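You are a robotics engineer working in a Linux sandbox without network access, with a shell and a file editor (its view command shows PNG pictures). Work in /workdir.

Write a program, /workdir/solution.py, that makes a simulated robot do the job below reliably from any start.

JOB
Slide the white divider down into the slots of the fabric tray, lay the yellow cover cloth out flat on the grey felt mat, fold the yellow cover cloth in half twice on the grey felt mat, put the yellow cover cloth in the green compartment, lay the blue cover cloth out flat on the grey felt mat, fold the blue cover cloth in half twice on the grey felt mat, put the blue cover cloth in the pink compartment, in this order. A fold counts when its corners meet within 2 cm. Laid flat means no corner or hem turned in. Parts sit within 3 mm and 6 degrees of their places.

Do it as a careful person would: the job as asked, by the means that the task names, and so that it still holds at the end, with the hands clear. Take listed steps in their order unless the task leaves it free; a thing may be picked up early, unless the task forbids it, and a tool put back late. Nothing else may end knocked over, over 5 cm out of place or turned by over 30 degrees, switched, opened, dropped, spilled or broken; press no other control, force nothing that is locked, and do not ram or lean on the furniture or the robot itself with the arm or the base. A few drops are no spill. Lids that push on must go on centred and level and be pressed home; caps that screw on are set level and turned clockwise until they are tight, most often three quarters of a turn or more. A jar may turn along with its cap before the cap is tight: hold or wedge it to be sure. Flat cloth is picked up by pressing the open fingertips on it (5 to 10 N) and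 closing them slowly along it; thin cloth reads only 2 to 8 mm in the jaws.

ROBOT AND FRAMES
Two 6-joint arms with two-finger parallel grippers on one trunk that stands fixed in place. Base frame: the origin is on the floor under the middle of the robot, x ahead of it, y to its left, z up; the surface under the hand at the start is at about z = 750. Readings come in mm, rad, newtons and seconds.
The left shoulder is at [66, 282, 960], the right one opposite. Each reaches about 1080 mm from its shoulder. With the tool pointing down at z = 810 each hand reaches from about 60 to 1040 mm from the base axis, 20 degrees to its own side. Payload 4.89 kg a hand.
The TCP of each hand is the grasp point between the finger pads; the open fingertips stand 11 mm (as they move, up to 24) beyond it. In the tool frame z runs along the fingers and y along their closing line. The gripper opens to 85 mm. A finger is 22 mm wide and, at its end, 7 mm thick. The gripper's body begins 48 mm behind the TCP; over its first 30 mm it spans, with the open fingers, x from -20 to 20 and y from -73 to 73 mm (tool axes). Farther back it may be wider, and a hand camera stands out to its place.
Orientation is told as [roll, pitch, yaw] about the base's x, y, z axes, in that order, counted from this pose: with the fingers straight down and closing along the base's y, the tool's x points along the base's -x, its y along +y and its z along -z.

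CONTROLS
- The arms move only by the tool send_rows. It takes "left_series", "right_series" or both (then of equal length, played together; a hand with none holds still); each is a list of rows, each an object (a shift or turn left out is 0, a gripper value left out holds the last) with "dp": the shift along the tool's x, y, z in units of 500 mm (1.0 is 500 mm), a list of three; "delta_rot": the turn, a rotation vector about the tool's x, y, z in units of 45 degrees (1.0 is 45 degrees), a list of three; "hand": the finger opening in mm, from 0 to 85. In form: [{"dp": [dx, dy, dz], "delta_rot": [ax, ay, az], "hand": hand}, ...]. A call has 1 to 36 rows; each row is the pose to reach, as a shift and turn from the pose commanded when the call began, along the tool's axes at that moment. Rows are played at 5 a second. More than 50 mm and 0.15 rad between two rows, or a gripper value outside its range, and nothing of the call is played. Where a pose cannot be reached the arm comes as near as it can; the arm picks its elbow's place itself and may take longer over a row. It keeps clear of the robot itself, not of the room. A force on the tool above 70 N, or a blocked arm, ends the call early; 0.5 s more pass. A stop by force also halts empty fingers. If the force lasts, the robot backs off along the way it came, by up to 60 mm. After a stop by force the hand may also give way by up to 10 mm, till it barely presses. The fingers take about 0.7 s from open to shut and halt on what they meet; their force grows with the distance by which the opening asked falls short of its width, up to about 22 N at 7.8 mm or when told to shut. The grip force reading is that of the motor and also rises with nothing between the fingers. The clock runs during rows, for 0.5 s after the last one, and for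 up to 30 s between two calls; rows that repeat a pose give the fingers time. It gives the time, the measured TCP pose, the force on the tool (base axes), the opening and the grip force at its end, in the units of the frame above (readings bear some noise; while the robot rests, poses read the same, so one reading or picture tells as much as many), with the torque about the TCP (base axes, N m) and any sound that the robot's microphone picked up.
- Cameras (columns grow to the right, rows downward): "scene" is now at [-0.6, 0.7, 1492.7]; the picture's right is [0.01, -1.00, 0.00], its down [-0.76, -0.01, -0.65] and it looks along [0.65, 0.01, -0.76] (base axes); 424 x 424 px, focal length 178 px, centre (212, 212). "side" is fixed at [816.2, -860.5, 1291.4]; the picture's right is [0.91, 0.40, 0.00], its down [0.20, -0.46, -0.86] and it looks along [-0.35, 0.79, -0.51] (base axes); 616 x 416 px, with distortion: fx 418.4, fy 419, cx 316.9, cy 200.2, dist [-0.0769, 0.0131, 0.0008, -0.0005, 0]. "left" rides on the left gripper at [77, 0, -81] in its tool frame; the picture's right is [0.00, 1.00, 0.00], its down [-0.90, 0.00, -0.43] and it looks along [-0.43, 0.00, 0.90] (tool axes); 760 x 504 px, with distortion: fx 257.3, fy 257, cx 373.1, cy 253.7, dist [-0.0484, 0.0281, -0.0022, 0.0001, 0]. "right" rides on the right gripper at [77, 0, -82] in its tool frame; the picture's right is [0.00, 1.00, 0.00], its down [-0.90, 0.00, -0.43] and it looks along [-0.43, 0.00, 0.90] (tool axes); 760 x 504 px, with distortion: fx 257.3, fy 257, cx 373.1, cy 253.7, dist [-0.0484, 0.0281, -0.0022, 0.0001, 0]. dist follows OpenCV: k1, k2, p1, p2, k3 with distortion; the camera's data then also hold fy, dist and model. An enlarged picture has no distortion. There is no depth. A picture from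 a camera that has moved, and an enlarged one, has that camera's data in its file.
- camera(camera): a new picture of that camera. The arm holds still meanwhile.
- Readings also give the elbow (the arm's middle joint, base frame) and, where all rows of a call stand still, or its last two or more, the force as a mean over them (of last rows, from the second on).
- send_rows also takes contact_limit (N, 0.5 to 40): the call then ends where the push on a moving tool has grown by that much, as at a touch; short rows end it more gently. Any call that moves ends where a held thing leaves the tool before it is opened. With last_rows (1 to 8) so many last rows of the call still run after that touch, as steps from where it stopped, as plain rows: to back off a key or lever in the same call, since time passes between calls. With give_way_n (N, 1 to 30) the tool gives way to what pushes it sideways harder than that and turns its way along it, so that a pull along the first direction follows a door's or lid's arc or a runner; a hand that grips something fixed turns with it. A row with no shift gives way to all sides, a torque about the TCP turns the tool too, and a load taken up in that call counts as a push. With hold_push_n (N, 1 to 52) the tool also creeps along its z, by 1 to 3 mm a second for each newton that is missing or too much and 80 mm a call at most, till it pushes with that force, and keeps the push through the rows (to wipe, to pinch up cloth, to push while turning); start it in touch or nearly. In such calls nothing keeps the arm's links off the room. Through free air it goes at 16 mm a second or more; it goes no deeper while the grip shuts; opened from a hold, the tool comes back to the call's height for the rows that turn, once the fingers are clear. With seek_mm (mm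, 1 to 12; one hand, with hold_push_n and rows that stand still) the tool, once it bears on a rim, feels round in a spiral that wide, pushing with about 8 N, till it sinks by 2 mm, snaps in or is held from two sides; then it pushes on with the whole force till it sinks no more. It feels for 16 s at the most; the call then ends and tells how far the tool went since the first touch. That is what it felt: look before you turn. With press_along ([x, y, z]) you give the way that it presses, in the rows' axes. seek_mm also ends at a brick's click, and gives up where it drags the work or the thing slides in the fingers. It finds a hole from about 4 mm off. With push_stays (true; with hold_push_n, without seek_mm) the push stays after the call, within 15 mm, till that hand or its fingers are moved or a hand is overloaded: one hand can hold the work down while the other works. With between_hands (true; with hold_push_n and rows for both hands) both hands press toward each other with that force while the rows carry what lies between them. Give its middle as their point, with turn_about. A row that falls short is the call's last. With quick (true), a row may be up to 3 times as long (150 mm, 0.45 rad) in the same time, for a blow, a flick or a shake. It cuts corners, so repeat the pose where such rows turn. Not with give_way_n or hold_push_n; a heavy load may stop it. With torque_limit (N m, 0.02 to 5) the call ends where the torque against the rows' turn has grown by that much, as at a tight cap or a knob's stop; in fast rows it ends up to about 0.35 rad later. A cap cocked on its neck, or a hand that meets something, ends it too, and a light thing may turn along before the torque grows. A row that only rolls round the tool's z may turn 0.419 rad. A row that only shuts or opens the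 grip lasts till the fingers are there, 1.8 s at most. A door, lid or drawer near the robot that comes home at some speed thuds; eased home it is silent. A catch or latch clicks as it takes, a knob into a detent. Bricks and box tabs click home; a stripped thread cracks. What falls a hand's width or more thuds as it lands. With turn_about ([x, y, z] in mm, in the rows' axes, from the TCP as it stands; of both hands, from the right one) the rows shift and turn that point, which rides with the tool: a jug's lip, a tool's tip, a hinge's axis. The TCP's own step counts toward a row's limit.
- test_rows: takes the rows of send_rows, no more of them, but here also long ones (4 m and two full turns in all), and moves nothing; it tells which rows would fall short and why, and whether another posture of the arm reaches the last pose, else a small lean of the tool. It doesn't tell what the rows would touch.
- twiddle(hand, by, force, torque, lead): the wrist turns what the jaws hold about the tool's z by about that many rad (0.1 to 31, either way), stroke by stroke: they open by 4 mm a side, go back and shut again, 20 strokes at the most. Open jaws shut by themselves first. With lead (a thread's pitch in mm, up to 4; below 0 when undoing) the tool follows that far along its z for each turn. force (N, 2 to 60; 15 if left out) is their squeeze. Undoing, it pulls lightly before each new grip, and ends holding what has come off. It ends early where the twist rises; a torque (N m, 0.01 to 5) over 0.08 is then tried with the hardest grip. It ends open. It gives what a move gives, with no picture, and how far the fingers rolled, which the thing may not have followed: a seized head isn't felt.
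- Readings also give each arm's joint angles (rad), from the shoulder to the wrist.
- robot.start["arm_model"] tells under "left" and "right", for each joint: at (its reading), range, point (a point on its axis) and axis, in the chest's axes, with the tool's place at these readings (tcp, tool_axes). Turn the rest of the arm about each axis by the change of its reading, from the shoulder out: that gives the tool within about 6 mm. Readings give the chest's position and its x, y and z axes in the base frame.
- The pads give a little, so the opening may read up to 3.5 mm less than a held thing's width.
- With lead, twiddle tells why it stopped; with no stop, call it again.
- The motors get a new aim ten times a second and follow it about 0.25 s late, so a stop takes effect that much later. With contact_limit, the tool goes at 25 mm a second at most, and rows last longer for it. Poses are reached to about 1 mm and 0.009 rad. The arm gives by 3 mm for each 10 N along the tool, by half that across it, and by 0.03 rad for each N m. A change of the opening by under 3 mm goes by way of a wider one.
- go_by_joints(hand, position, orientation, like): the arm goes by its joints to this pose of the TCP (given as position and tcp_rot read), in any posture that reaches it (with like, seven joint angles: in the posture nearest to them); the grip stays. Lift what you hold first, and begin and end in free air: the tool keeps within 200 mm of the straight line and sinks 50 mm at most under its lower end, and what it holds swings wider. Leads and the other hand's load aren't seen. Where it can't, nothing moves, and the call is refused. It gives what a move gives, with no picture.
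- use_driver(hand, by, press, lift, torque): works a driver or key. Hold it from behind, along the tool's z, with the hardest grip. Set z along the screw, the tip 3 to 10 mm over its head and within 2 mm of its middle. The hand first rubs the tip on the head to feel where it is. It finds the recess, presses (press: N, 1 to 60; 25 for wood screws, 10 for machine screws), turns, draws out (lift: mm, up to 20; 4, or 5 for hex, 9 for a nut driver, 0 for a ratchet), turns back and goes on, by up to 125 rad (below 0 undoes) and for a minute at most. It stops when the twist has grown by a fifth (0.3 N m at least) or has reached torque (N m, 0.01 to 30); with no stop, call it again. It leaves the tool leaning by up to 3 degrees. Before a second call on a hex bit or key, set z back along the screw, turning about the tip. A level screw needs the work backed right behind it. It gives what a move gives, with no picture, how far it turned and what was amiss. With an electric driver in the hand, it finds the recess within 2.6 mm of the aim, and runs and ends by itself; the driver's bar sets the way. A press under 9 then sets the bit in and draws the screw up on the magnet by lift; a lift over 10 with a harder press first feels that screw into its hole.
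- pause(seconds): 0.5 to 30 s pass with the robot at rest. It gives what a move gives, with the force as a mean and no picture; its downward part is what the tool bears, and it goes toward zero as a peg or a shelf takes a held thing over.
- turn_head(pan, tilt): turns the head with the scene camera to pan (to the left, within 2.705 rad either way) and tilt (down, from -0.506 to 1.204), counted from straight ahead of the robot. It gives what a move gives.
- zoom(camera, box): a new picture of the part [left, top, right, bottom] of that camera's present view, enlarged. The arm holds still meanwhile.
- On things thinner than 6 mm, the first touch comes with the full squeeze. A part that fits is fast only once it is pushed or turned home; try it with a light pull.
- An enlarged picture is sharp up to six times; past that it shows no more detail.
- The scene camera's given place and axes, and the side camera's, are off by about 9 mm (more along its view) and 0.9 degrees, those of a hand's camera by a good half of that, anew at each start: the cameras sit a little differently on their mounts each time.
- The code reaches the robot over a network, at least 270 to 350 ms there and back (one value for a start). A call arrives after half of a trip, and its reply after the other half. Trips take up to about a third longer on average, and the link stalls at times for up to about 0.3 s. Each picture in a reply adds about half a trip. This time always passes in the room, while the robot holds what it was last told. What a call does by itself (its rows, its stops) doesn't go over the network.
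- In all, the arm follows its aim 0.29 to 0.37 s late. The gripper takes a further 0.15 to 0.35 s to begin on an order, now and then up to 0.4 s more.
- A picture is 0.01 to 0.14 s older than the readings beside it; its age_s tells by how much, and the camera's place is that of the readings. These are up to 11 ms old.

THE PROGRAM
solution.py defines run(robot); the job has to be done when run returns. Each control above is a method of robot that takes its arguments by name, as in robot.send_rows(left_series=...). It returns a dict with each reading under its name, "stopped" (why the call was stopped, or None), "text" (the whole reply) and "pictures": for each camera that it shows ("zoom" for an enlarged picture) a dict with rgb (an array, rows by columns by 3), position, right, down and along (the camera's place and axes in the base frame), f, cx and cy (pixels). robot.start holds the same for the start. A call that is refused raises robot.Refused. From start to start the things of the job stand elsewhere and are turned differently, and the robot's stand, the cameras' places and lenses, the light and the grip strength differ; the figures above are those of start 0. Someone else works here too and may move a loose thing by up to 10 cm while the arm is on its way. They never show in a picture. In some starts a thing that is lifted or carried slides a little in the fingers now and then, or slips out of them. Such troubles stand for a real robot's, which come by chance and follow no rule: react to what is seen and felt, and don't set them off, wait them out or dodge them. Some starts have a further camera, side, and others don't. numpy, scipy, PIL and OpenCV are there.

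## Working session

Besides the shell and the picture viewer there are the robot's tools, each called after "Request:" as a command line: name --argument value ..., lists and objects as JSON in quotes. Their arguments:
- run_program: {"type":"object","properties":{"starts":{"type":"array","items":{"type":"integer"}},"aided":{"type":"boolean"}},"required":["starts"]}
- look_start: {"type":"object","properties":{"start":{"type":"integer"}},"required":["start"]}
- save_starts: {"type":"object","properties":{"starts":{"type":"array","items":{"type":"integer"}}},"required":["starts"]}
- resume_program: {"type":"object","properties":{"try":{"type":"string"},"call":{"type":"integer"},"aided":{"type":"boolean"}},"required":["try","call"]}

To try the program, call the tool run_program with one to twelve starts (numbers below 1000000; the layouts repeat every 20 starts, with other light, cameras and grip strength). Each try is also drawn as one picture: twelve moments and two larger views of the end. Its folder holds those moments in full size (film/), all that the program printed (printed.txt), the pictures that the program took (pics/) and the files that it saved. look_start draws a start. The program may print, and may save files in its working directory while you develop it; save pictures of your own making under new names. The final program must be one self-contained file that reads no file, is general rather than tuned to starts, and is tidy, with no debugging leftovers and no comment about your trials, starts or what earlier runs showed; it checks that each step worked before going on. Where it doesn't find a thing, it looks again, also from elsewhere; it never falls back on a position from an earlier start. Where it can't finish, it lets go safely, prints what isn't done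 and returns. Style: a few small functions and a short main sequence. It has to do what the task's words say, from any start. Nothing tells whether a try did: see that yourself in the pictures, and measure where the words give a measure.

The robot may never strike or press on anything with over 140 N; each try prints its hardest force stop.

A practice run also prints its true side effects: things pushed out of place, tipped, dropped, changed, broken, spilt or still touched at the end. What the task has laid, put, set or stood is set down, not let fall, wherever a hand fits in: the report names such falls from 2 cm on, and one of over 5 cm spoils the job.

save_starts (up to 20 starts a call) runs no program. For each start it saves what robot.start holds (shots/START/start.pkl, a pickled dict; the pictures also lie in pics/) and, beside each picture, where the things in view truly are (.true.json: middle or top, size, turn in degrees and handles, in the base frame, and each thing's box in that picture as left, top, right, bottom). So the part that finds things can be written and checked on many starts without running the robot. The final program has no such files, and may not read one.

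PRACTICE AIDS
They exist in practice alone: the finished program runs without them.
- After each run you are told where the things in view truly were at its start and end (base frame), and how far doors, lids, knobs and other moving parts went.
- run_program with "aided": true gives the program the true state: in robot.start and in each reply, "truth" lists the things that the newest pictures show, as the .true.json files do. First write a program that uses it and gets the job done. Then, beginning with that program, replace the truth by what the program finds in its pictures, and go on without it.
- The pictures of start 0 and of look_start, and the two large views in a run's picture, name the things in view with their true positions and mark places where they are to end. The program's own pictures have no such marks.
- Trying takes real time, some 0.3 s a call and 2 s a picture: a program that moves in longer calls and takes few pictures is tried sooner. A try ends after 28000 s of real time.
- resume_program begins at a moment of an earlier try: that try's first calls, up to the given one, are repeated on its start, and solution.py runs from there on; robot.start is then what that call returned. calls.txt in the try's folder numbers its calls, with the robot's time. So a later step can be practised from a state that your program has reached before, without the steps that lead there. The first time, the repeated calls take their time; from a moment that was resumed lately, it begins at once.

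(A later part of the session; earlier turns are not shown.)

Request:
run_program --starts '[0,3]' --aided true

```text
start 0: the program ran to its end; ended at 73 s after 34 calls; force stops 0; side effects: tray divider is still touched; picture: runs/032_start0/film.png
truly, at the start (base frame, mm): white divider middle [593.0, -469.0, 779.0], turned 9.0 degrees; yellow cover cloth middle [556.0, 307.0, 767.0], its own corners [[517.0, 301.0, 752.0], [540.0, 397.0, 751.0], [505.0, 247.0, 774.0], [600.0, 181.0, 751.0]], 27% lying open; grey felt mat top [625.0, -15.0, 754.0], turned -90.0 degrees; green compartment top [723.0, -315.0, 757.0], turned -90.0 degrees; blue cover cloth middle [750.0, 308.0, 766.0], its own corners [[645.0, 335.0, 751.0], [712.0, 268.0, 751.0], [785.0, 182.0, 751.0], [804.0, 389.0, 751.0]], 35% lying open; pink compartment top [544.0, -315.0, 757.0], turned -90.0 degrees; fabric tray middle [633.0, -315.0, 770.0], turned -90.0 degrees; slotted stand middle [593.0, -469.0, 760.0], turned -81.0 degrees; light switch rocker middle [1036.0, 200.0, 1143.0], turned to 7.0 degrees (shut -7.0, open 7.0)
truly, at the end (base frame, mm): white divider middle [633.0, -262.0, 830.0], turned -90.0 degrees; yellow cover cloth middle [556.0, 307.0, 767.0], its own corners [[517.0, 301.0, 752.0], [540.0, 397.0, 751.0], [505.0, 247.0, 774.0], [600.0, 181.0, 751.0]], 27% lying open; grey felt mat top [625.0, -15.0, 754.0], turned -90.0 degrees; green compartment top [723.0, -315.0, 757.0], turned -90.0 degrees; blue cover cloth middle [750.0, 308.0, 766.0], its own corners [[645.0, 335.0, 751.0], [712.0, 268.0, 751.0], [785.0, 182.0, 751.0], [804.0, 389.0, 751.0]], 35% lying open; pink compartment top [544.0, -315.0, 757.0], turned -90.0 degrees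; fabric tray middle [633.0, -315.0, 770.0], turned -90.0 degrees; slotted stand middle [593.0, -469.0, 760.0], turned -81.0 degrees
truly, parts that move: light switch rocker turns from -7 (shut) to 7 (open) degrees: 7 at the start, 7 to 7 on the way, 7 at the end

start 3: the program ran to its end; ended at 72 s after 37 calls; force stops 0; side effects: tray divider is still touched; picture: runs/032_start3/film.png
truly, at the start (base frame, mm): white divider middle [711.0, -483.0, 779.0], turned 28.0 degrees; yellow cover cloth middle [556.0, 307.0, 767.0], its own corners [[517.0, 301.0, 752.0], [540.0, 397.0, 751.0], [505.0, 247.0, 774.0], [600.0, 181.0, 751.0]], 27% lying open; grey felt mat top [625.0, -15.0, 754.0], turned -90.0 degrees; green compartment top [723.0, -315.0, 757.0], turned -90.0 degrees; blue cover cloth middle [750.0, 308.0, 766.0], its own corners [[645.0, 335.0, 751.0], [712.0, 268.0, 751.0], [785.0, 182.0, 751.0], [804.0, 389.0, 751.0]], 35% lying open; pink compartment top [544.0, -315.0, 757.0], turned -90.0 degrees; fabric tray middle [633.0, -315.0, 770.0], turned -90.0 degrees; slotted stand middle [711.0, -483.0, 760.0], turned -62.0 degrees; light switch rocker middle [1036.0, 200.0, 1143.0], turned to 7.0 degrees (shut -7.0, open 7.0)
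truly, at the end (base frame, mm): white divider middle [632.0, -264.0, 828.0], turned -90.0 degrees; yellow cover cloth middle [556.0, 307.0, 767.0], its own corners [[517.0, 301.0, 752.0], [540.0, 397.0, 751.0], [505.0, 247.0, 774.0], [600.0, 181.0, 751.0]], 27% lying open; grey felt mat top [625.0, -15.0, 754.0], turned -90.0 degrees; green compartment top [723.0, -315.0, 757.0], turned -90.0 degrees; blue cover cloth middle [750.0, 308.0, 766.0], its own corners [[645.0, 335.0, 751.0], [712.0, 268.0, 751.0], [785.0, 182.0, 751.0], [804.0, 389.0, 751.0]], 35% lying open; pink compartment top [544.0, -315.0, 757.0], turned -90.0 degrees; fabric tray middle [633.0, -315.0, 770.0], turned -90.0 degrees; slotted stand middle [711.0, -484.0, 760.0], turned -62.0 degrees
truly, parts that move: light switch rocker turns from -7 (shut) to 7 (open) degrees: 7 at the start, 7 to 7 on the way, 7 at the end
```

```bash
cd /workdir; for d in runs/032_start*; do echo $d; cut -c1-220 $d/log.txt; done
```

```text
runs/032_start0
   48 #24 TRAY [633.6, -315.0] -0.07 [[174.5, 171.4], [174.9, 171.4]] mat [625.6, -15.0] 752.7 true [633.0, -315.0, 770.0]
   55 #28 STAND [594.0, -469.6] 8.6 [88.6, 39.8] true [[593.0, -469.0, 779.0], 9.0]
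   72 #34 EXC Traceback (most recent call last):
  File "solution.py", line 1012, in run
    fn(Logged(robot))
    ~~^^^^^^^^^^^^^^^
  File "solution.py", line 1099, in run
    fit_divider(arms, eyes, tray.box)
    ~~~~~~~~~~~^^^^^^^^^^^^^^^^^^^^^^
  File "solution.py", line 574, in fit_divider
    if slide_in(arms, hand, slot.shifted(-xyz(held_offset(arms, eyes, hand, slot), 0))):
                                              ~~~~~~~~~~~^^^^^^^^^^^^^^^^^^^^^^^^
  File "solution.py", line 1040, in w
    r = fn(*a, **k)
  File "solution.py", line 540, in held_offset
    raise Failed("the divider is no longer in the hand")
<run_path>.Failed: the divider is no longer in the hand

runs/032_start3
   45 #24 TRAY [632.4, -314.9] 0.53 [[174.5, 171.1], [174.6, 171.3]] mat [625.2, -14.7] 752.3 true [633.0, -315.0, 770.0]
   51 #28 STAND [710.1, -484.1] 28.5 [88.9, 39.8] true [[711.0, -483.0, 779.0], 28.0]
   71 #37 EXC Traceback (most recent call last):
  File "solution.py", line 1012, in run
    fn(Logged(robot))
    ~~^^^^^^^^^^^^^^^
  File "solution.py", line 1099, in run
    fit_divider(arms, eyes, tray.box)
    ~~~~~~~~~~~^^^^^^^^^^^^^^^^^^^^^^
  File "solution.py", line 574, in fit_divider
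    if slide_in(arms, hand, slot.shifted(-xyz(held_offset(arms, eyes, hand, slot), 0))):
                                              ~~~~~~~~~~~^^^^^^^^^^^^^^^^^^^^^^^^
  File "solution.py", line 1040, in w
    r = fn(*a, **k)
  File "solution.py", line 540, in held_offset
    raise Failed("the divider is no longer in the hand")
<run_path>.Failed: the divider is no longer in the hand
```

```bash
cd /workdir; ls; ls runs | tail -5; wc -l src/*.py dev/*.py; cat src/10_base.py
```

```text
__pycache__
dev
old
pics
runs
shots
solution.py
src
start0
029_start10
030_start10
031_start10
032_start0
032_start3
  244 src/10_base.py
  214 src/20_vision.py
  121 src/30_divider.py
  262 src/40_cloth.py
  106 src/50_fold.py
   12 src/60_main.py
   18 dev/corners.py
   37 dev/e4.py
   12 dev/e5.py
   26 dev/e6.py
   28 dev/e7.py
   31 dev/e8.py
   34 dev/exp.py
   23 dev/exp2.py
   65 dev/exp3.py
   15 dev/f1.py
   15 dev/grips.py
  130 dev/hooks.py
  115 dev/lib0.py
   52 dev/lib3.py
    7 dev/m2.py
   12 dev/mont.py
    7 dev/pick.py
   22 dev/reach.py
   18 dev/sheet.py
    4 dev/strips.py
   15 dev/t_cal.py
   14 dev/t_col.py
   23 dev/t_tray.py
 1682 total
"""Fit the divider, then flatten, fold and stow the two cover cloths (mm, degrees, newtons)."""
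import itertools
import re
from collections import namedtuple

import cv2
import numpy as np
from scipy.ndimage import gaussian_filter1d, minimum_filter1d
from scipy.optimize import least_squares
from scipy.spatial.transform import Rotation

HANDS = ("left", "right")
OUTWARD = {"left": 1.0, "right": -1.0}
FINGERS_DOWN = np.diag([-1.0, 1.0, -1.0])
CAMERA_IN_TOOL = np.array([77.0, 0.0, -82.0])
CAMERA_PITCH = 25.5
YAW_LIMIT = 140.0
UP = np.array([0.0, 0.0, 1.0])


class Failed(Exception):
    """A step of the job could not be completed."""


# ---------------------------------------------------------------- geometry

def xyz(xy, z):
    return np.array([xy[0], xy[1], z], float)


def unit(v):
    return np.asarray(v, float) / np.linalg.norm(v)


def distance(a, b):
    return np.linalg.norm(np.subtract(a, b), axis=-1)


def heading(degrees):
    return np.array([np.cos(np.radians(degrees)), np.sin(np.radians(degrees))])


def bearing(v):
    return np.degrees(np.arctan2(v[1], v[0]))


def across(v):
    return np.array([-v[1], v[0]])


def wrap(angle, period=360.0, around=0.0):
    return (angle - around + period / 2) % period - period / 2 + around


def aim(yaw=0.0, pitch=0.0):
    """Tool angles; the fingers close along the bearing yaw + 90, the camera stands toward yaw + 180."""
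    return np.array([0.0, pitch, yaw])


def tool_axes(angles):
    return Rotation.from_euler("xyz", angles, degrees=True).as_matrix() @ FINGERS_DOWN


class Pose(namedtuple("Pose", "pos angles grip", defaults=(None, None, None))):
    """A place of the TCP, tool angles and finger opening; what is None stays as it is."""

    def shifted(self, by):
        return self._replace(pos=self.pos + by)


def tip_reach(opening):
    """How far the fingertips stand beyond the TCP."""
    return float(np.interp(opening, [0, 10, 25, 40, 60, 85], [24.2, 24.4, 23.8, 22.4, 18.7, 10.7]))


def tips_at(xy, z, angles, opening=0.0):
    """The pose that brings the middle of the fingertips to a point."""
    return Pose(xyz(xy, z) - tip_reach(opening) * tool_axes(angles)[:, 2], angles, opening)


def raised(poses, by):
    return {hand: pose.shifted(by * UP) for hand, pose in poses.items()}


def parked(hand):
    return Pose(np.array([580.0, OUTWARD[hand] * 340, 1020.0]), aim())


def hand_for(xy):
    return "left" if xy[1] > 0 else "right"


def other(hand):
    return HANDS[hand == "left"]


def eased(rows):
    """Shares of a move after each row, starting and ending slowly; no step exceeds 1 / rows."""
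    ramp = int(min(3, rows / 2))
    count = max(1, int(np.ceil(rows)) + ramp)
    steps = np.minimum(np.minimum(np.arange(1, count + 1), np.arange(count, 0, -1)), ramp + 1)
    return np.cumsum(steps) / steps.sum()


# ---------------------------------------------------------------- arms

class Arms:
    """Moves the hands to poses in the base frame and keeps the newest readings."""

    def __init__(self, robot):
        self.robot = robot
        self.readings = robot.start
        self.commanded = {hand: self.pose(hand) for hand in HANDS}

    def pose(self, hand):
        return Pose(np.array(self.readings[hand + "_position"], float), np.degrees(self.readings[hand + "_tcp_rot"]))

    def opening(self, hand):
        return self.readings[hand + "_grip_width"]

    def holds(self, hand):
        return 0.5 < self.opening(hand) < 16

    def wait(self, seconds):
        self.readings = self.robot.pause(seconds=seconds)

    def row(self, hand, pose):
        now = self.commanded[hand]
        axes = tool_axes(now.angles)
        turn = Rotation.from_matrix(axes.T @ tool_axes(pose.angles)).as_rotvec()
        row = {"dp": (axes.T @ (pose.pos - now.pos) / 500).tolist(), "delta_rot": (turn / (np.pi / 4)).tolist()}
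        return row if pose.grip is None else {**row, "hand": float(pose.grip)}

    def play(self, paths, **options):
        """Plays one pose a row for each hand; tells why it stopped early, if it did."""
        length = max(len(path) for path in paths.values())
        paths = {hand: path + path[-1:] * (length - len(path)) for hand, path in paths.items()}
        holding = [hand for hand in HANDS if self.holds(hand)]
        for first in range(0, length, 36):
            parts = {hand: path[first:first + 36] for hand, path in paths.items()}
            series = {hand + "_series": [self.row(hand, pose) for pose in part] for hand, part in parts.items()}
            self.readings = self.robot.send_rows(**series, **options)
            stop = self.readings["stopped"] or ("out of reach" if "out of reach" in self.readings["text"] else None)
            for hand, part in parts.items():
                reached = self.pose(hand)
                astray = stop or "hold_push_n" in options or distance(reached.pos, part[-1].pos) > 4
                self.commanded[hand] = reached if astray else part[-1]
            if stop and "left the tool" in stop and all(map(self.holds, holding)):
                row = re.search(r"row (\d+)", stop)
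                return self.play_on(paths, min(first + (int(row.group(1)) if row else 36), length - 1), options)
            if stop:
                return stop
        return None

    def play_on(self, paths, row, options):
        """Leads from where the hands are into the paths at that row, and plays the rest."""
        lead = self.plan({hand: path[row] for hand, path in paths.items()})
        return self.play({hand: lead[hand] + path[row + 1:] for hand, path in paths.items()}, **options)

    def can_reach(self, *stages):
        stages = ({hand: parked(hand) for hand in stages[0]},) + stages
        series = {hand + "_series": [self.row(hand, stage[hand]) for stage in stages] for hand in stages[0]}
        return "fall short" not in self.robot.test_rows(**series)["text"]

    def plan(self, *stages, speed=200.0):
        """Eased straight moves; a stage gives each moving hand its next pose."""
        now = {hand: self.commanded[hand] for stage in stages for hand in stage}
        paths = {hand: [] for hand in now}
        for stage in stages:
            goals = {hand: stage.get(hand, Pose()) for hand in now}
            shifts = {h: 0 * UP if g.pos is None else g.pos - now[h].pos for h, g in goals.items()}
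            turns = {h: 0 * UP if g.angles is None else g.angles - now[h].angles for h, g in goals.items()}
            rows = max(max(np.linalg.norm(shifts[h]) / (speed / 5), np.linalg.norm(turns[h]) / 8) for h in now)
            for hand, (pos, angles, _) in now.items():
                paths[hand] += [Pose(pos + t * shifts[hand], angles + t * turns[hand], goals[hand].grip)
                                for t in eased(rows)]
            now = {hand: path[-1] for hand, path in paths.items()}
        return paths

    def move(self, *stages, speed=200.0, rest=0, **options):
        paths = self.plan(*stages, speed=speed)
        return self.play({hand: path + path[-1:] * rest for hand, path in paths.items()}, **options)

    def move_exactly(self, poses):
        """Moves there and takes out what the readings show to be left over."""
        for _ in range(4):
            stop = self.move(poses, speed=150)
            reached = {hand: self.pose(hand) for hand in poses}
            if stop or all(distance(reached[h].pos, pose.pos) < 0.8 and distance(reached[h].angles, pose.angles) < 0.4
                           for h, pose in poses.items()):
                return stop
            self.commanded.update(reached)
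        return None

    def let_go(self, hands, opening=30.0):
        self.move({hand: Pose(grip=opening) for hand in hands}, rest=3)
        self.move({hand: Pose(self.commanded[hand].pos + 80 * UP) for hand in hands}, speed=120)


# ---------------------------------------------------------------- cameras

class View:
    """A picture with its camera; mount holds the camera's shift and turn from its reported place."""

    def __init__(self, picture, mount=np.zeros(6), gains=np.ones(3)):
        self.rgb, self.gains = np.asarray(picture["rgb"]), np.float32(gains)
        axes = np.array([picture["right"], picture["down"], picture["along"]], float)
        self.pos = np.asarray(picture["position"], float) + axes.T @ mount[:3]
        self.axes = Rotation.from_rotvec(mount[3:]).as_matrix() @ axes
        self.focal = np.array([picture["f"], picture.get("fy", picture["f"])])
        self.centre = np.array([picture["cx"], picture["cy"]]) - 0.5
        self.dist = np.asarray(picture.get("dist", np.zeros(5)), float)

    def pixels(self, points):
        local = (np.asarray(points, float) - self.pos) @ self.axes.T
        depth = np.maximum(local[..., 2], 1e-3)
        x, y = np.clip(local[..., 0] / depth, -3, 3), np.clip(local[..., 1] / depth, -3, 3)
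        k1, k2, p1, p2, k3 = self.dist
        r2 = x * x + y * y
        radial = 1 + r2 * (k1 + r2 * (k2 + r2 * k3))
        bent = np.stack([x * radial + 2 * p1 * x * y + p2 * (r2 + 2 * x * x),
                         y * radial + 2 * p2 * x * y + p1 * (r2 + 2 * y * y)], -1)
        return bent * self.focal + self.centre

    def on_plane(self, pixels, z):
        bent = (np.asarray(pixels, float).reshape(-1, 1, 2) - self.centre) / self.focal
        straight = cv2.undistortPoints(bent, np.eye(3), self.dist).reshape(-1, 2)
        rays = np.c_[straight, np.ones(len(straight))] @ self.axes
        return self.pos[:2] + rays[:, :2] * ((z - self.pos[2]) / rays[:, 2:])

    def shows(self, places, z):
        at = self.pixels(np.c_[places, np.full(len(places), z)])
        return bool(np.all((at > 4) & (at < np.array(self.rgb.shape[1::-1]) - 5)))

    def colours(self, points):
        """The colours seen at a grid of points; black where they lie outside the picture."""
        at = self.pixels(points).astype(np.float32)
        return cv2.remap(self.rgb.astype(np.float32), at[..., 0], at[..., 1], cv2.INTER_LINEAR) * self.gains


def camera_over(xy, z, yaw=0.0, tilt=0.0, grip=None):
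    """The tool pose whose camera, at height z over xy, looks down, tilted by that much."""
    angles = aim(yaw, CAMERA_PITCH + tilt)
    return Pose(xyz(xy, z) - tool_axes(angles) @ CAMERA_IN_TOOL, angles, grip)
```

```bash
cd /workdir; cat src/20_vision.py src/30_divider.py
```

```text
Colour = namedtuple("Colour", "hue spread palest deepest")


class Plan:
    """A picture resampled onto the level plane z, in hue (degrees), saturation and brightness."""

    def __init__(self, view, box, step=1.0):
        self.box, self.step = box, step
        rows, columns = (np.arange(-side / 2, side / 2 + step / 2, step) for side in box.size)
        self.grid = box.point(np.stack(np.meshgrid(rows, columns, indexing="ij"), -1))
        self.rgb = view.colours(np.dstack([self.grid, np.full(self.grid.shape[:2], box.z)]))
        self.hue, self.sat, self.val = cv2.split(cv2.cvtColor(self.rgb / 255, cv2.COLOR_RGB2HSV))

    def mask(self, colour):
        return ((np.abs(wrap(self.hue - colour.hue)) < colour.spread) & (self.val > 0.06)
                & (self.sat > colour.palest) & (self.sat < colour.deepest))

    def outlines(self, mask, closing=0.0, opening=0.0):
        """The outlines of a mask's patches in the base frame, anticlockwise, the largest first."""
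        mask = mask.astype(np.uint8)
        for operation, size in ((cv2.MORPH_CLOSE, closing), (cv2.MORPH_OPEN, opening)):
            cells = int(size / self.step) | 1
            mask = cv2.morphologyEx(mask, operation, cv2.getStructuringElement(cv2.MORPH_ELLIPSE, (cells, cells)))
        contours, _ = cv2.findContours(mask, cv2.RETR_EXTERNAL, cv2.CHAIN_APPROX_NONE)
        found = [self.grid[contour[:, 0, 1], contour[:, 0, 0]] for contour in contours if len(contour) > 20]
        return sorted((o if area(o) > 0 else o[::-1] for o in found), key=area, reverse=True)


class Box(namedtuple("Box", "centre size yaw z")):
    """A level rectangle; its first side lies along the bearing yaw."""

    @classmethod
    def around(cls, points, z):
        centre, size, yaw = cv2.minAreaRect(np.asarray(points, np.float32))
        if size[0] < size[1]:
            size, yaw = size[::-1], yaw + 90
        return cls(np.array(centre), np.array(size), wrap(yaw, 180), z)

    @property
    def axes(self):
        return np.array([heading(self.yaw), heading(self.yaw + 90)])

    @property
    def corners(self):
        return self.point(np.array([[1, 1], [-1, 1], [-1, -1], [1, -1]]) * self.size / 2)

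    def point(self, local):
        return self.centre + np.asarray(local, float) @ self.axes

    def local(self, points):
        return (np.asarray(points, float) - self.centre) @ self.axes.T

    def outside(self, points):
        """How far points lie outside the nearest side (negative inside)."""
        return np.max(np.abs(self.local(points)) - np.asarray(self.size) / 2, axis=-1)

    def sized(self, *size):
        return self._replace(size=np.array(size, float))

    def facing(self, yaw):
        """The same rectangle, with that side first which lies nearest to the bearing."""
        quarters = round((yaw - self.yaw) / 90)
        return self._replace(yaw=self.yaw + 90 * quarters, size=np.roll(self.size, quarters))


def square(centre, side, z):
    return Box(np.asarray(centre, float), np.array([side, side], float), 0.0, z)


TABLE = Box(np.array([650.0, 0.0]), np.array([800.0, 1400.0]), 0.0, 750.0)
MAT_SIZE = np.array([380.0, 380.0])


def area(outline):
    x, y = np.transpose(outline)
    return (x @ np.roll(y, -1) - y @ np.roll(x, -1)) / 2


def best_box(plan, masks, size, closing=0.0, tolerance=0.15):
    """The rectangle round the patch that is most like one of that size, or None."""
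    best, least = None, tolerance
    for mask in masks:
        for outline in plan.outlines(mask, closing, opening=6)[:6]:
            box = Box.around(outline, plan.box.z)
            misfit = max(np.abs(box.size / size - 1).max(), 0.5 * abs(area(outline) / np.prod(size) - 1))
            if misfit < least:
                best, least = outline, misfit
    return None if best is None else fit_box(best, plan.box.z)


def fit_box(outline, z):
    """The rectangle along which most of the outline runs."""
    def misfit(p):
        return Box(p[:2], p[2:4], p[4], z).outside(outline[::3])
    box = Box.around(outline, z)
    p = least_squares(misfit, np.r_[box.centre, box.size, box.yaw], loss="cauchy", f_scale=2.0).x
    return Box(p[:2], p[2:4], p[4], z)


def steps_along(view, starts, outward, z, reach, shade):
    """Where shade(colours) rises most steeply on lines through starts; also by how much."""
    offsets = np.arange(-reach, reach + 0.1, 0.25)
    lines = starts[:, None] + offsets[:, None] * outward
    colours = view.colours(np.dstack([lines, np.full(lines.shape[:2], z)]))
    slope = gaussian_filter1d(shade(colours), 4.0, axis=1, order=1, mode="nearest")
    peak = np.maximum(slope - 0.6 * slope.max(1, keepdims=True), 0)
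    peak *= np.abs(offsets - offsets[slope.argmax(1)][:, None]) < 3
    seen = (colours.sum(2).min(1) > 0) & (peak.sum(1) > 0)
    found = starts + (peak @ offsets / np.maximum(peak.sum(1), 1e-9))[:, None] * outward
    return found[seen], slope.max(1)[seen]


# ---------------------------------------------------------------- the mat and the cameras' mounts

def find_mat(view):
    plan = Plan(view, TABLE, step=4.0)
    smooth = cv2.GaussianBlur(plan.val, (0, 0), 1.0)
    masks = ((smooth < level) & (smooth > 0.4 * level) & (plan.sat < 0.3) for level in np.arange(0.2, 0.8, 0.04))
    mat = best_box(plan, masks, MAT_SIZE)
    return mat and mat.facing(0)


def first_change(rgb):
    smooth = gaussian_filter1d(rgb, 4.0, axis=1)
    change = np.abs(smooth / (smooth[:, :16].mean(1, keepdims=True) + 1) - 1).max(2)
    return np.maximum.accumulate(np.clip(change, 0.12, 0.4), axis=1)


def brightening(rgb):
    return rgb.min(2) / (rgb.min(2)[:, :8].mean(1, keepdims=True) + 1)


def mat_edge_pixels(view, mat, reach, shade):
    pixels = []
    for side in range(4):
        outward = heading(mat.yaw + 90 * side)
        starts = mat.centre + outward * mat.size[side % 2] / 2 + np.outer(np.linspace(-170, 170, 35), across(outward))
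        points, rise = steps_along(view, starts, outward, mat.z, reach, shade)
        pixels += list(view.pixels(np.c_[points, np.full(len(points), mat.z)])[rise > 0.012])
    return np.reshape(pixels, (-1, 2))


def fit_mount(pictures, mat):
    """The camera's mount and the mat's place that make the mat's edges agree in all pictures."""
    def unpack(p):
        return p[:6], Box(p[6:8], MAT_SIZE, p[8], p[9])

    def misfit(p, edges):
        mount, box = unpack(p)
        gaps = [box.outside(View(picture, mount).on_plane(pixels, box.z))
                for picture, pixels in zip(pictures, edges) if len(pixels)]
        priors = np.r_[mount[:3] / 30, mount[3:] / 0.06, (box.z - TABLE.z) / 30]
        return np.concatenate(gaps + [np.repeat(priors, 12) / 3])

    p = np.r_[np.zeros(6), mat.centre, mat.yaw, mat.z]
    for reach, shade, scale in ((45, first_change, 8.0), (16, first_change, 3.0),
                                (10, brightening, 1.0), (4, brightening, 0.4)):
        mount, mat = unpack(p)
        edges = [mat_edge_pixels(View(picture, mount), mat, reach, shade) for picture in pictures]
        p = least_squares(misfit, p, args=(edges,), loss="cauchy", f_scale=scale, x_scale="jac").x
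    return unpack(p)


class Eyes:
    """The hand cameras, with their mounts and colour casts measured on the grey mat."""

    def __init__(self, arms):
        self.arms, self.robot = arms, arms.robot
        self.mounts = {hand: np.zeros(6) for hand in HANDS}
        self.gains = {hand: np.ones(3) for hand in HANDS}
        self.mat = find_mat(View(self.robot.start["pictures"]["scene"])) or self.search(find_mat, "grey mat")
        for hand in HANDS:
            self.calibrate(hand)

    def picture_from(self, hand, pose):
        self.arms.move({hand: pose, other(hand): parked(other(hand))}, rest=2)
        return self.robot.camera(camera=hand)["pictures"][hand]

    def calibrate(self, hand):
        side, pictures = OUTWARD[hand], []
        for yaw, tilt, z in ((-80 * side, -20, 1040), (0, -25, 1020), (0, -10, 1100),
                             (80 * side, 15, 1040), (90 * side, -16, 1160)):
            xy = self.mat.centre + heading(yaw) * (np.tan(np.radians(tilt)) * (z - TABLE.z) + 30)
            pictures.append(self.picture_from(hand, camera_over(xy, z, yaw, tilt, grip=0)))
        self.mounts[hand], self.mat = fit_mount(pictures, self.mat)
        felt = Plan(View(pictures[-1], self.mounts[hand]), self.mat.sized(300, 300), step=4.0).rgb
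        grey = np.median(felt.reshape(-1, 3), axis=0)
        self.gains[hand] = grey.mean() / grey

    def zoom(self, hand, box):
        picture = self.robot.zoom(camera=hand, box=box)["pictures"]["zoom"]
        return View(picture, self.mounts[hand], self.gains[hand])

    def look(self, xy, half=230.0):
        """An enlarged picture from straight above xy that shows that far to each side."""
        hand = hand_for(np.subtract(xy, [0, 40]))
        height = float(np.clip(1.95 * half, 220, 450))
        pose = camera_over(xy, TABLE.z + height, 90 * OUTWARD[hand], -16, grip=85)
        self.arms.move({hand: pose, other(hand): parked(other(hand))}, rest=2)
        return self.zoom(hand, [150, 15, 596, 305])

    def search(self, finder, name, near=(0.0, 0.0)):
        """What the finder makes of wide pictures of the table, taken from one place after another."""
        side = OUTWARD[hand_for(near)]
        for y in (300, -300, 0, 450, -450):
            xy = TABLE.centre + [0, side * y]
            hand = hand_for(xy)
            picture = self.picture_from(hand, camera_over(xy, 1150, 90 * OUTWARD[hand], -10, grip=85))
            found = finder(View(picture, self.mounts[hand], self.gains[hand]))
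            if found is not None:
                return found
        raise Failed(f"the {name} was not found")


# ---------------------------------------------------------------- the tray and the divider

FLOOR_COLOURS = {"green": Colour(125, 45, 0.07, 0.6), "pink": Colour(338, 27, 0.07, 0.6)}
WOOD = Colour(29, 13, 0.27, 0.8)
FLOOR_SIZE = np.array([174.0, 171.0])
FLOOR_Z = TABLE.z + 7
TRAY_SIZE = (364.0, 188.0)
RIM_Z = TABLE.z + 40
STAND_SIZE = np.array([90.0, 40.0])
STAND_Z = TABLE.z + 20
DIVIDER_LENGTH = 174.0
DIVIDER_TOP = TABLE.z + 52
DIVIDER_GRIP_Z = DIVIDER_TOP + 4

Tray = namedtuple("Tray", "box floors")


def tray_in(view, region=TABLE, step=2.0, tolerance=0.25):
    plan = Plan(view, region._replace(z=FLOOR_Z), step)
    floors = {name: best_box(plan, [plan.mask(colour)], FLOOR_SIZE, 5, tolerance)
              for name, colour in FLOOR_COLOURS.items()}
    if None in floors.values():
        return None
    green, pink = floors["green"].centre, floors["pink"].centre
    return Tray(Box((green + pink) / 2, np.array(TRAY_SIZE), bearing(green - pink), FLOOR_Z), floors)


def find_tray(eyes):
    """The tray with its two floors, measured from straight above."""
    tray = None
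    for half in (140, 140, 170, 200):
        centre = (tray or eyes.search(tray_in, "tray")).box.centre
        tray = tray_in(eyes.look(centre, half), square(centre, 480, FLOOR_Z), 0.7, 0.05)
        if tray and distance(tray.box.centre, centre) < 25:
            return tray
    raise Failed("the tray could not be measured")


def stand_in(view, tray, region=TABLE, step=2.0):
    plan = Plan(view, region._replace(z=STAND_Z), step)
    wood = plan.mask(WOOD) & (plan.val > 0.18) & (tray.outside(plan.grid) > 8)
    return best_box(plan, [wood], STAND_SIZE - [0, 8], 13, tolerance=0.4)


def find_stand(eyes, tray):
    """The stand in which the divider waits, measured from straight above."""
    stand = None
    for _ in range(5):
        centre = (stand or eyes.search(lambda view: stand_in(view, tray), "divider's stand", tray.centre)).centre
        stand = stand_in(eyes.look(centre, 110), tray, square(centre, 300, STAND_Z), 0.5)
        if stand and distance(stand.centre, centre) < 16 and distance(stand.size, STAND_SIZE) < 4:
            return stand
    raise Failed("the divider's stand could not be measured")


def take_divider(arms, eyes, hand, tray):
    for _ in range(4):
        stand = find_stand(eyes, tray)
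        grasp = Pose(xyz(stand.centre, DIVIDER_GRIP_Z), aim(wrap(stand.yaw, 180)), 40)
        arms.move_exactly({hand: grasp.shifted(35 * UP)})
        if not arms.move({hand: grasp}, speed=25, contact_limit=5):
            arms.move({hand: Pose(grip=0)}, rest=3)
            arms.move({hand: Pose(grasp.pos + 50 * UP)}, speed=80)
            if arms.holds(hand):
                return
        arms.let_go([hand], 40)
    raise Failed("the divider could not be picked up")


def held_offset(arms, eyes, hand, slot):
    """How far the held divider's middle is from the fingers, seen by its end against the dark mat."""
    end_way = -heading(slot.angles[2])
    spot = eyes.mat.point(np.clip(eyes.mat.local(slot.pos[:2]), -MAT_SIZE / 2 + 30, MAT_SIZE / 2 - 30))
    arms.move({hand: Pose(xyz(spot - end_way * DIVIDER_LENGTH / 2, slot.pos[2] + 50), slot.angles)}, speed=150, rest=2)
    view, tcp = eyes.zoom(hand, [273, 40, 473, 240]), arms.pose(hand).pos
    starts = tcp[:2] + end_way * DIVIDER_LENGTH / 2 + np.outer([-0.8, 0, 0.8], across(end_way))
    ends, drops = steps_along(view, starts, end_way, tcp[2] + DIVIDER_TOP - DIVIDER_GRIP_Z, 22,
                              lambda rgb: -brightening(rgb))
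    if not arms.holds(hand) or not len(ends) or np.median(drops) < 0.008:
        raise Failed("the divider is no longer in the hand")
    return end_way * np.median((ends - starts.mean(0)) @ end_way)


def slide_in(arms, hand, slot):
    """Lowers the divider at the slot, then round about it, until it goes all the way down."""
    along = heading(slot.angles[2])
    for lengthwise, sideways in ((0, 0), (2, 0), (-2, 0), (0, 2.5), (0, -2.5), (4, 0), (-4, 0)):
        pose = slot.shifted(xyz(lengthwise * along + sideways * across(along), 0))
        arms.move_exactly({hand: pose.shifted(42 * UP)})
        arms.move({hand: pose.shifted(-4 * UP)}, speed=20, contact_limit=5)
        if arms.pose(hand).pos[2] < slot.pos[2] + 15:
            return True
        arms.move({hand: Pose(xyz(arms.commanded[hand].pos, slot.pos[2] + 46))}, speed=50)
    return False


def divider_is_home(arms, hand, slot):
    """Feels for the divider's top edge with the shut fingertips."""
    top = tips_at(slot.pos[:2], DIVIDER_TOP, slot.angles)
    arms.move({hand: top.shifted(35 * UP)}, rest=2)
    arms.move({hand: top.shifted(10 * UP)}, speed=60)
    touched = arms.move({hand: top.shifted(-6 * UP)}, speed=12, contact_limit=5)
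    height = arms.pose(hand).pos[2] - top.pos[2]
    arms.move({hand: top.shifted(70 * UP)})
    return bool(touched) and abs(height) < 3


def fit_divider(arms, eyes, tray):
    hand = hand_for(tray.centre)
    take_divider(arms, eyes, hand, tray)
    yaw = wrap(tray.yaw + 90, 180, bearing(tray.centre - eyes.mat.centre))
    slot = Pose(xyz(tray.centre, DIVIDER_GRIP_Z), aim(yaw))
    for _ in range(3):
        if slide_in(arms, hand, slot.shifted(-xyz(held_offset(arms, eyes, hand, slot), 0))):
            arms.let_go([hand])
            if divider_is_home(arms, hand, slot):
                return
            break
    raise Failed("the divider did not go down into the slots")
```

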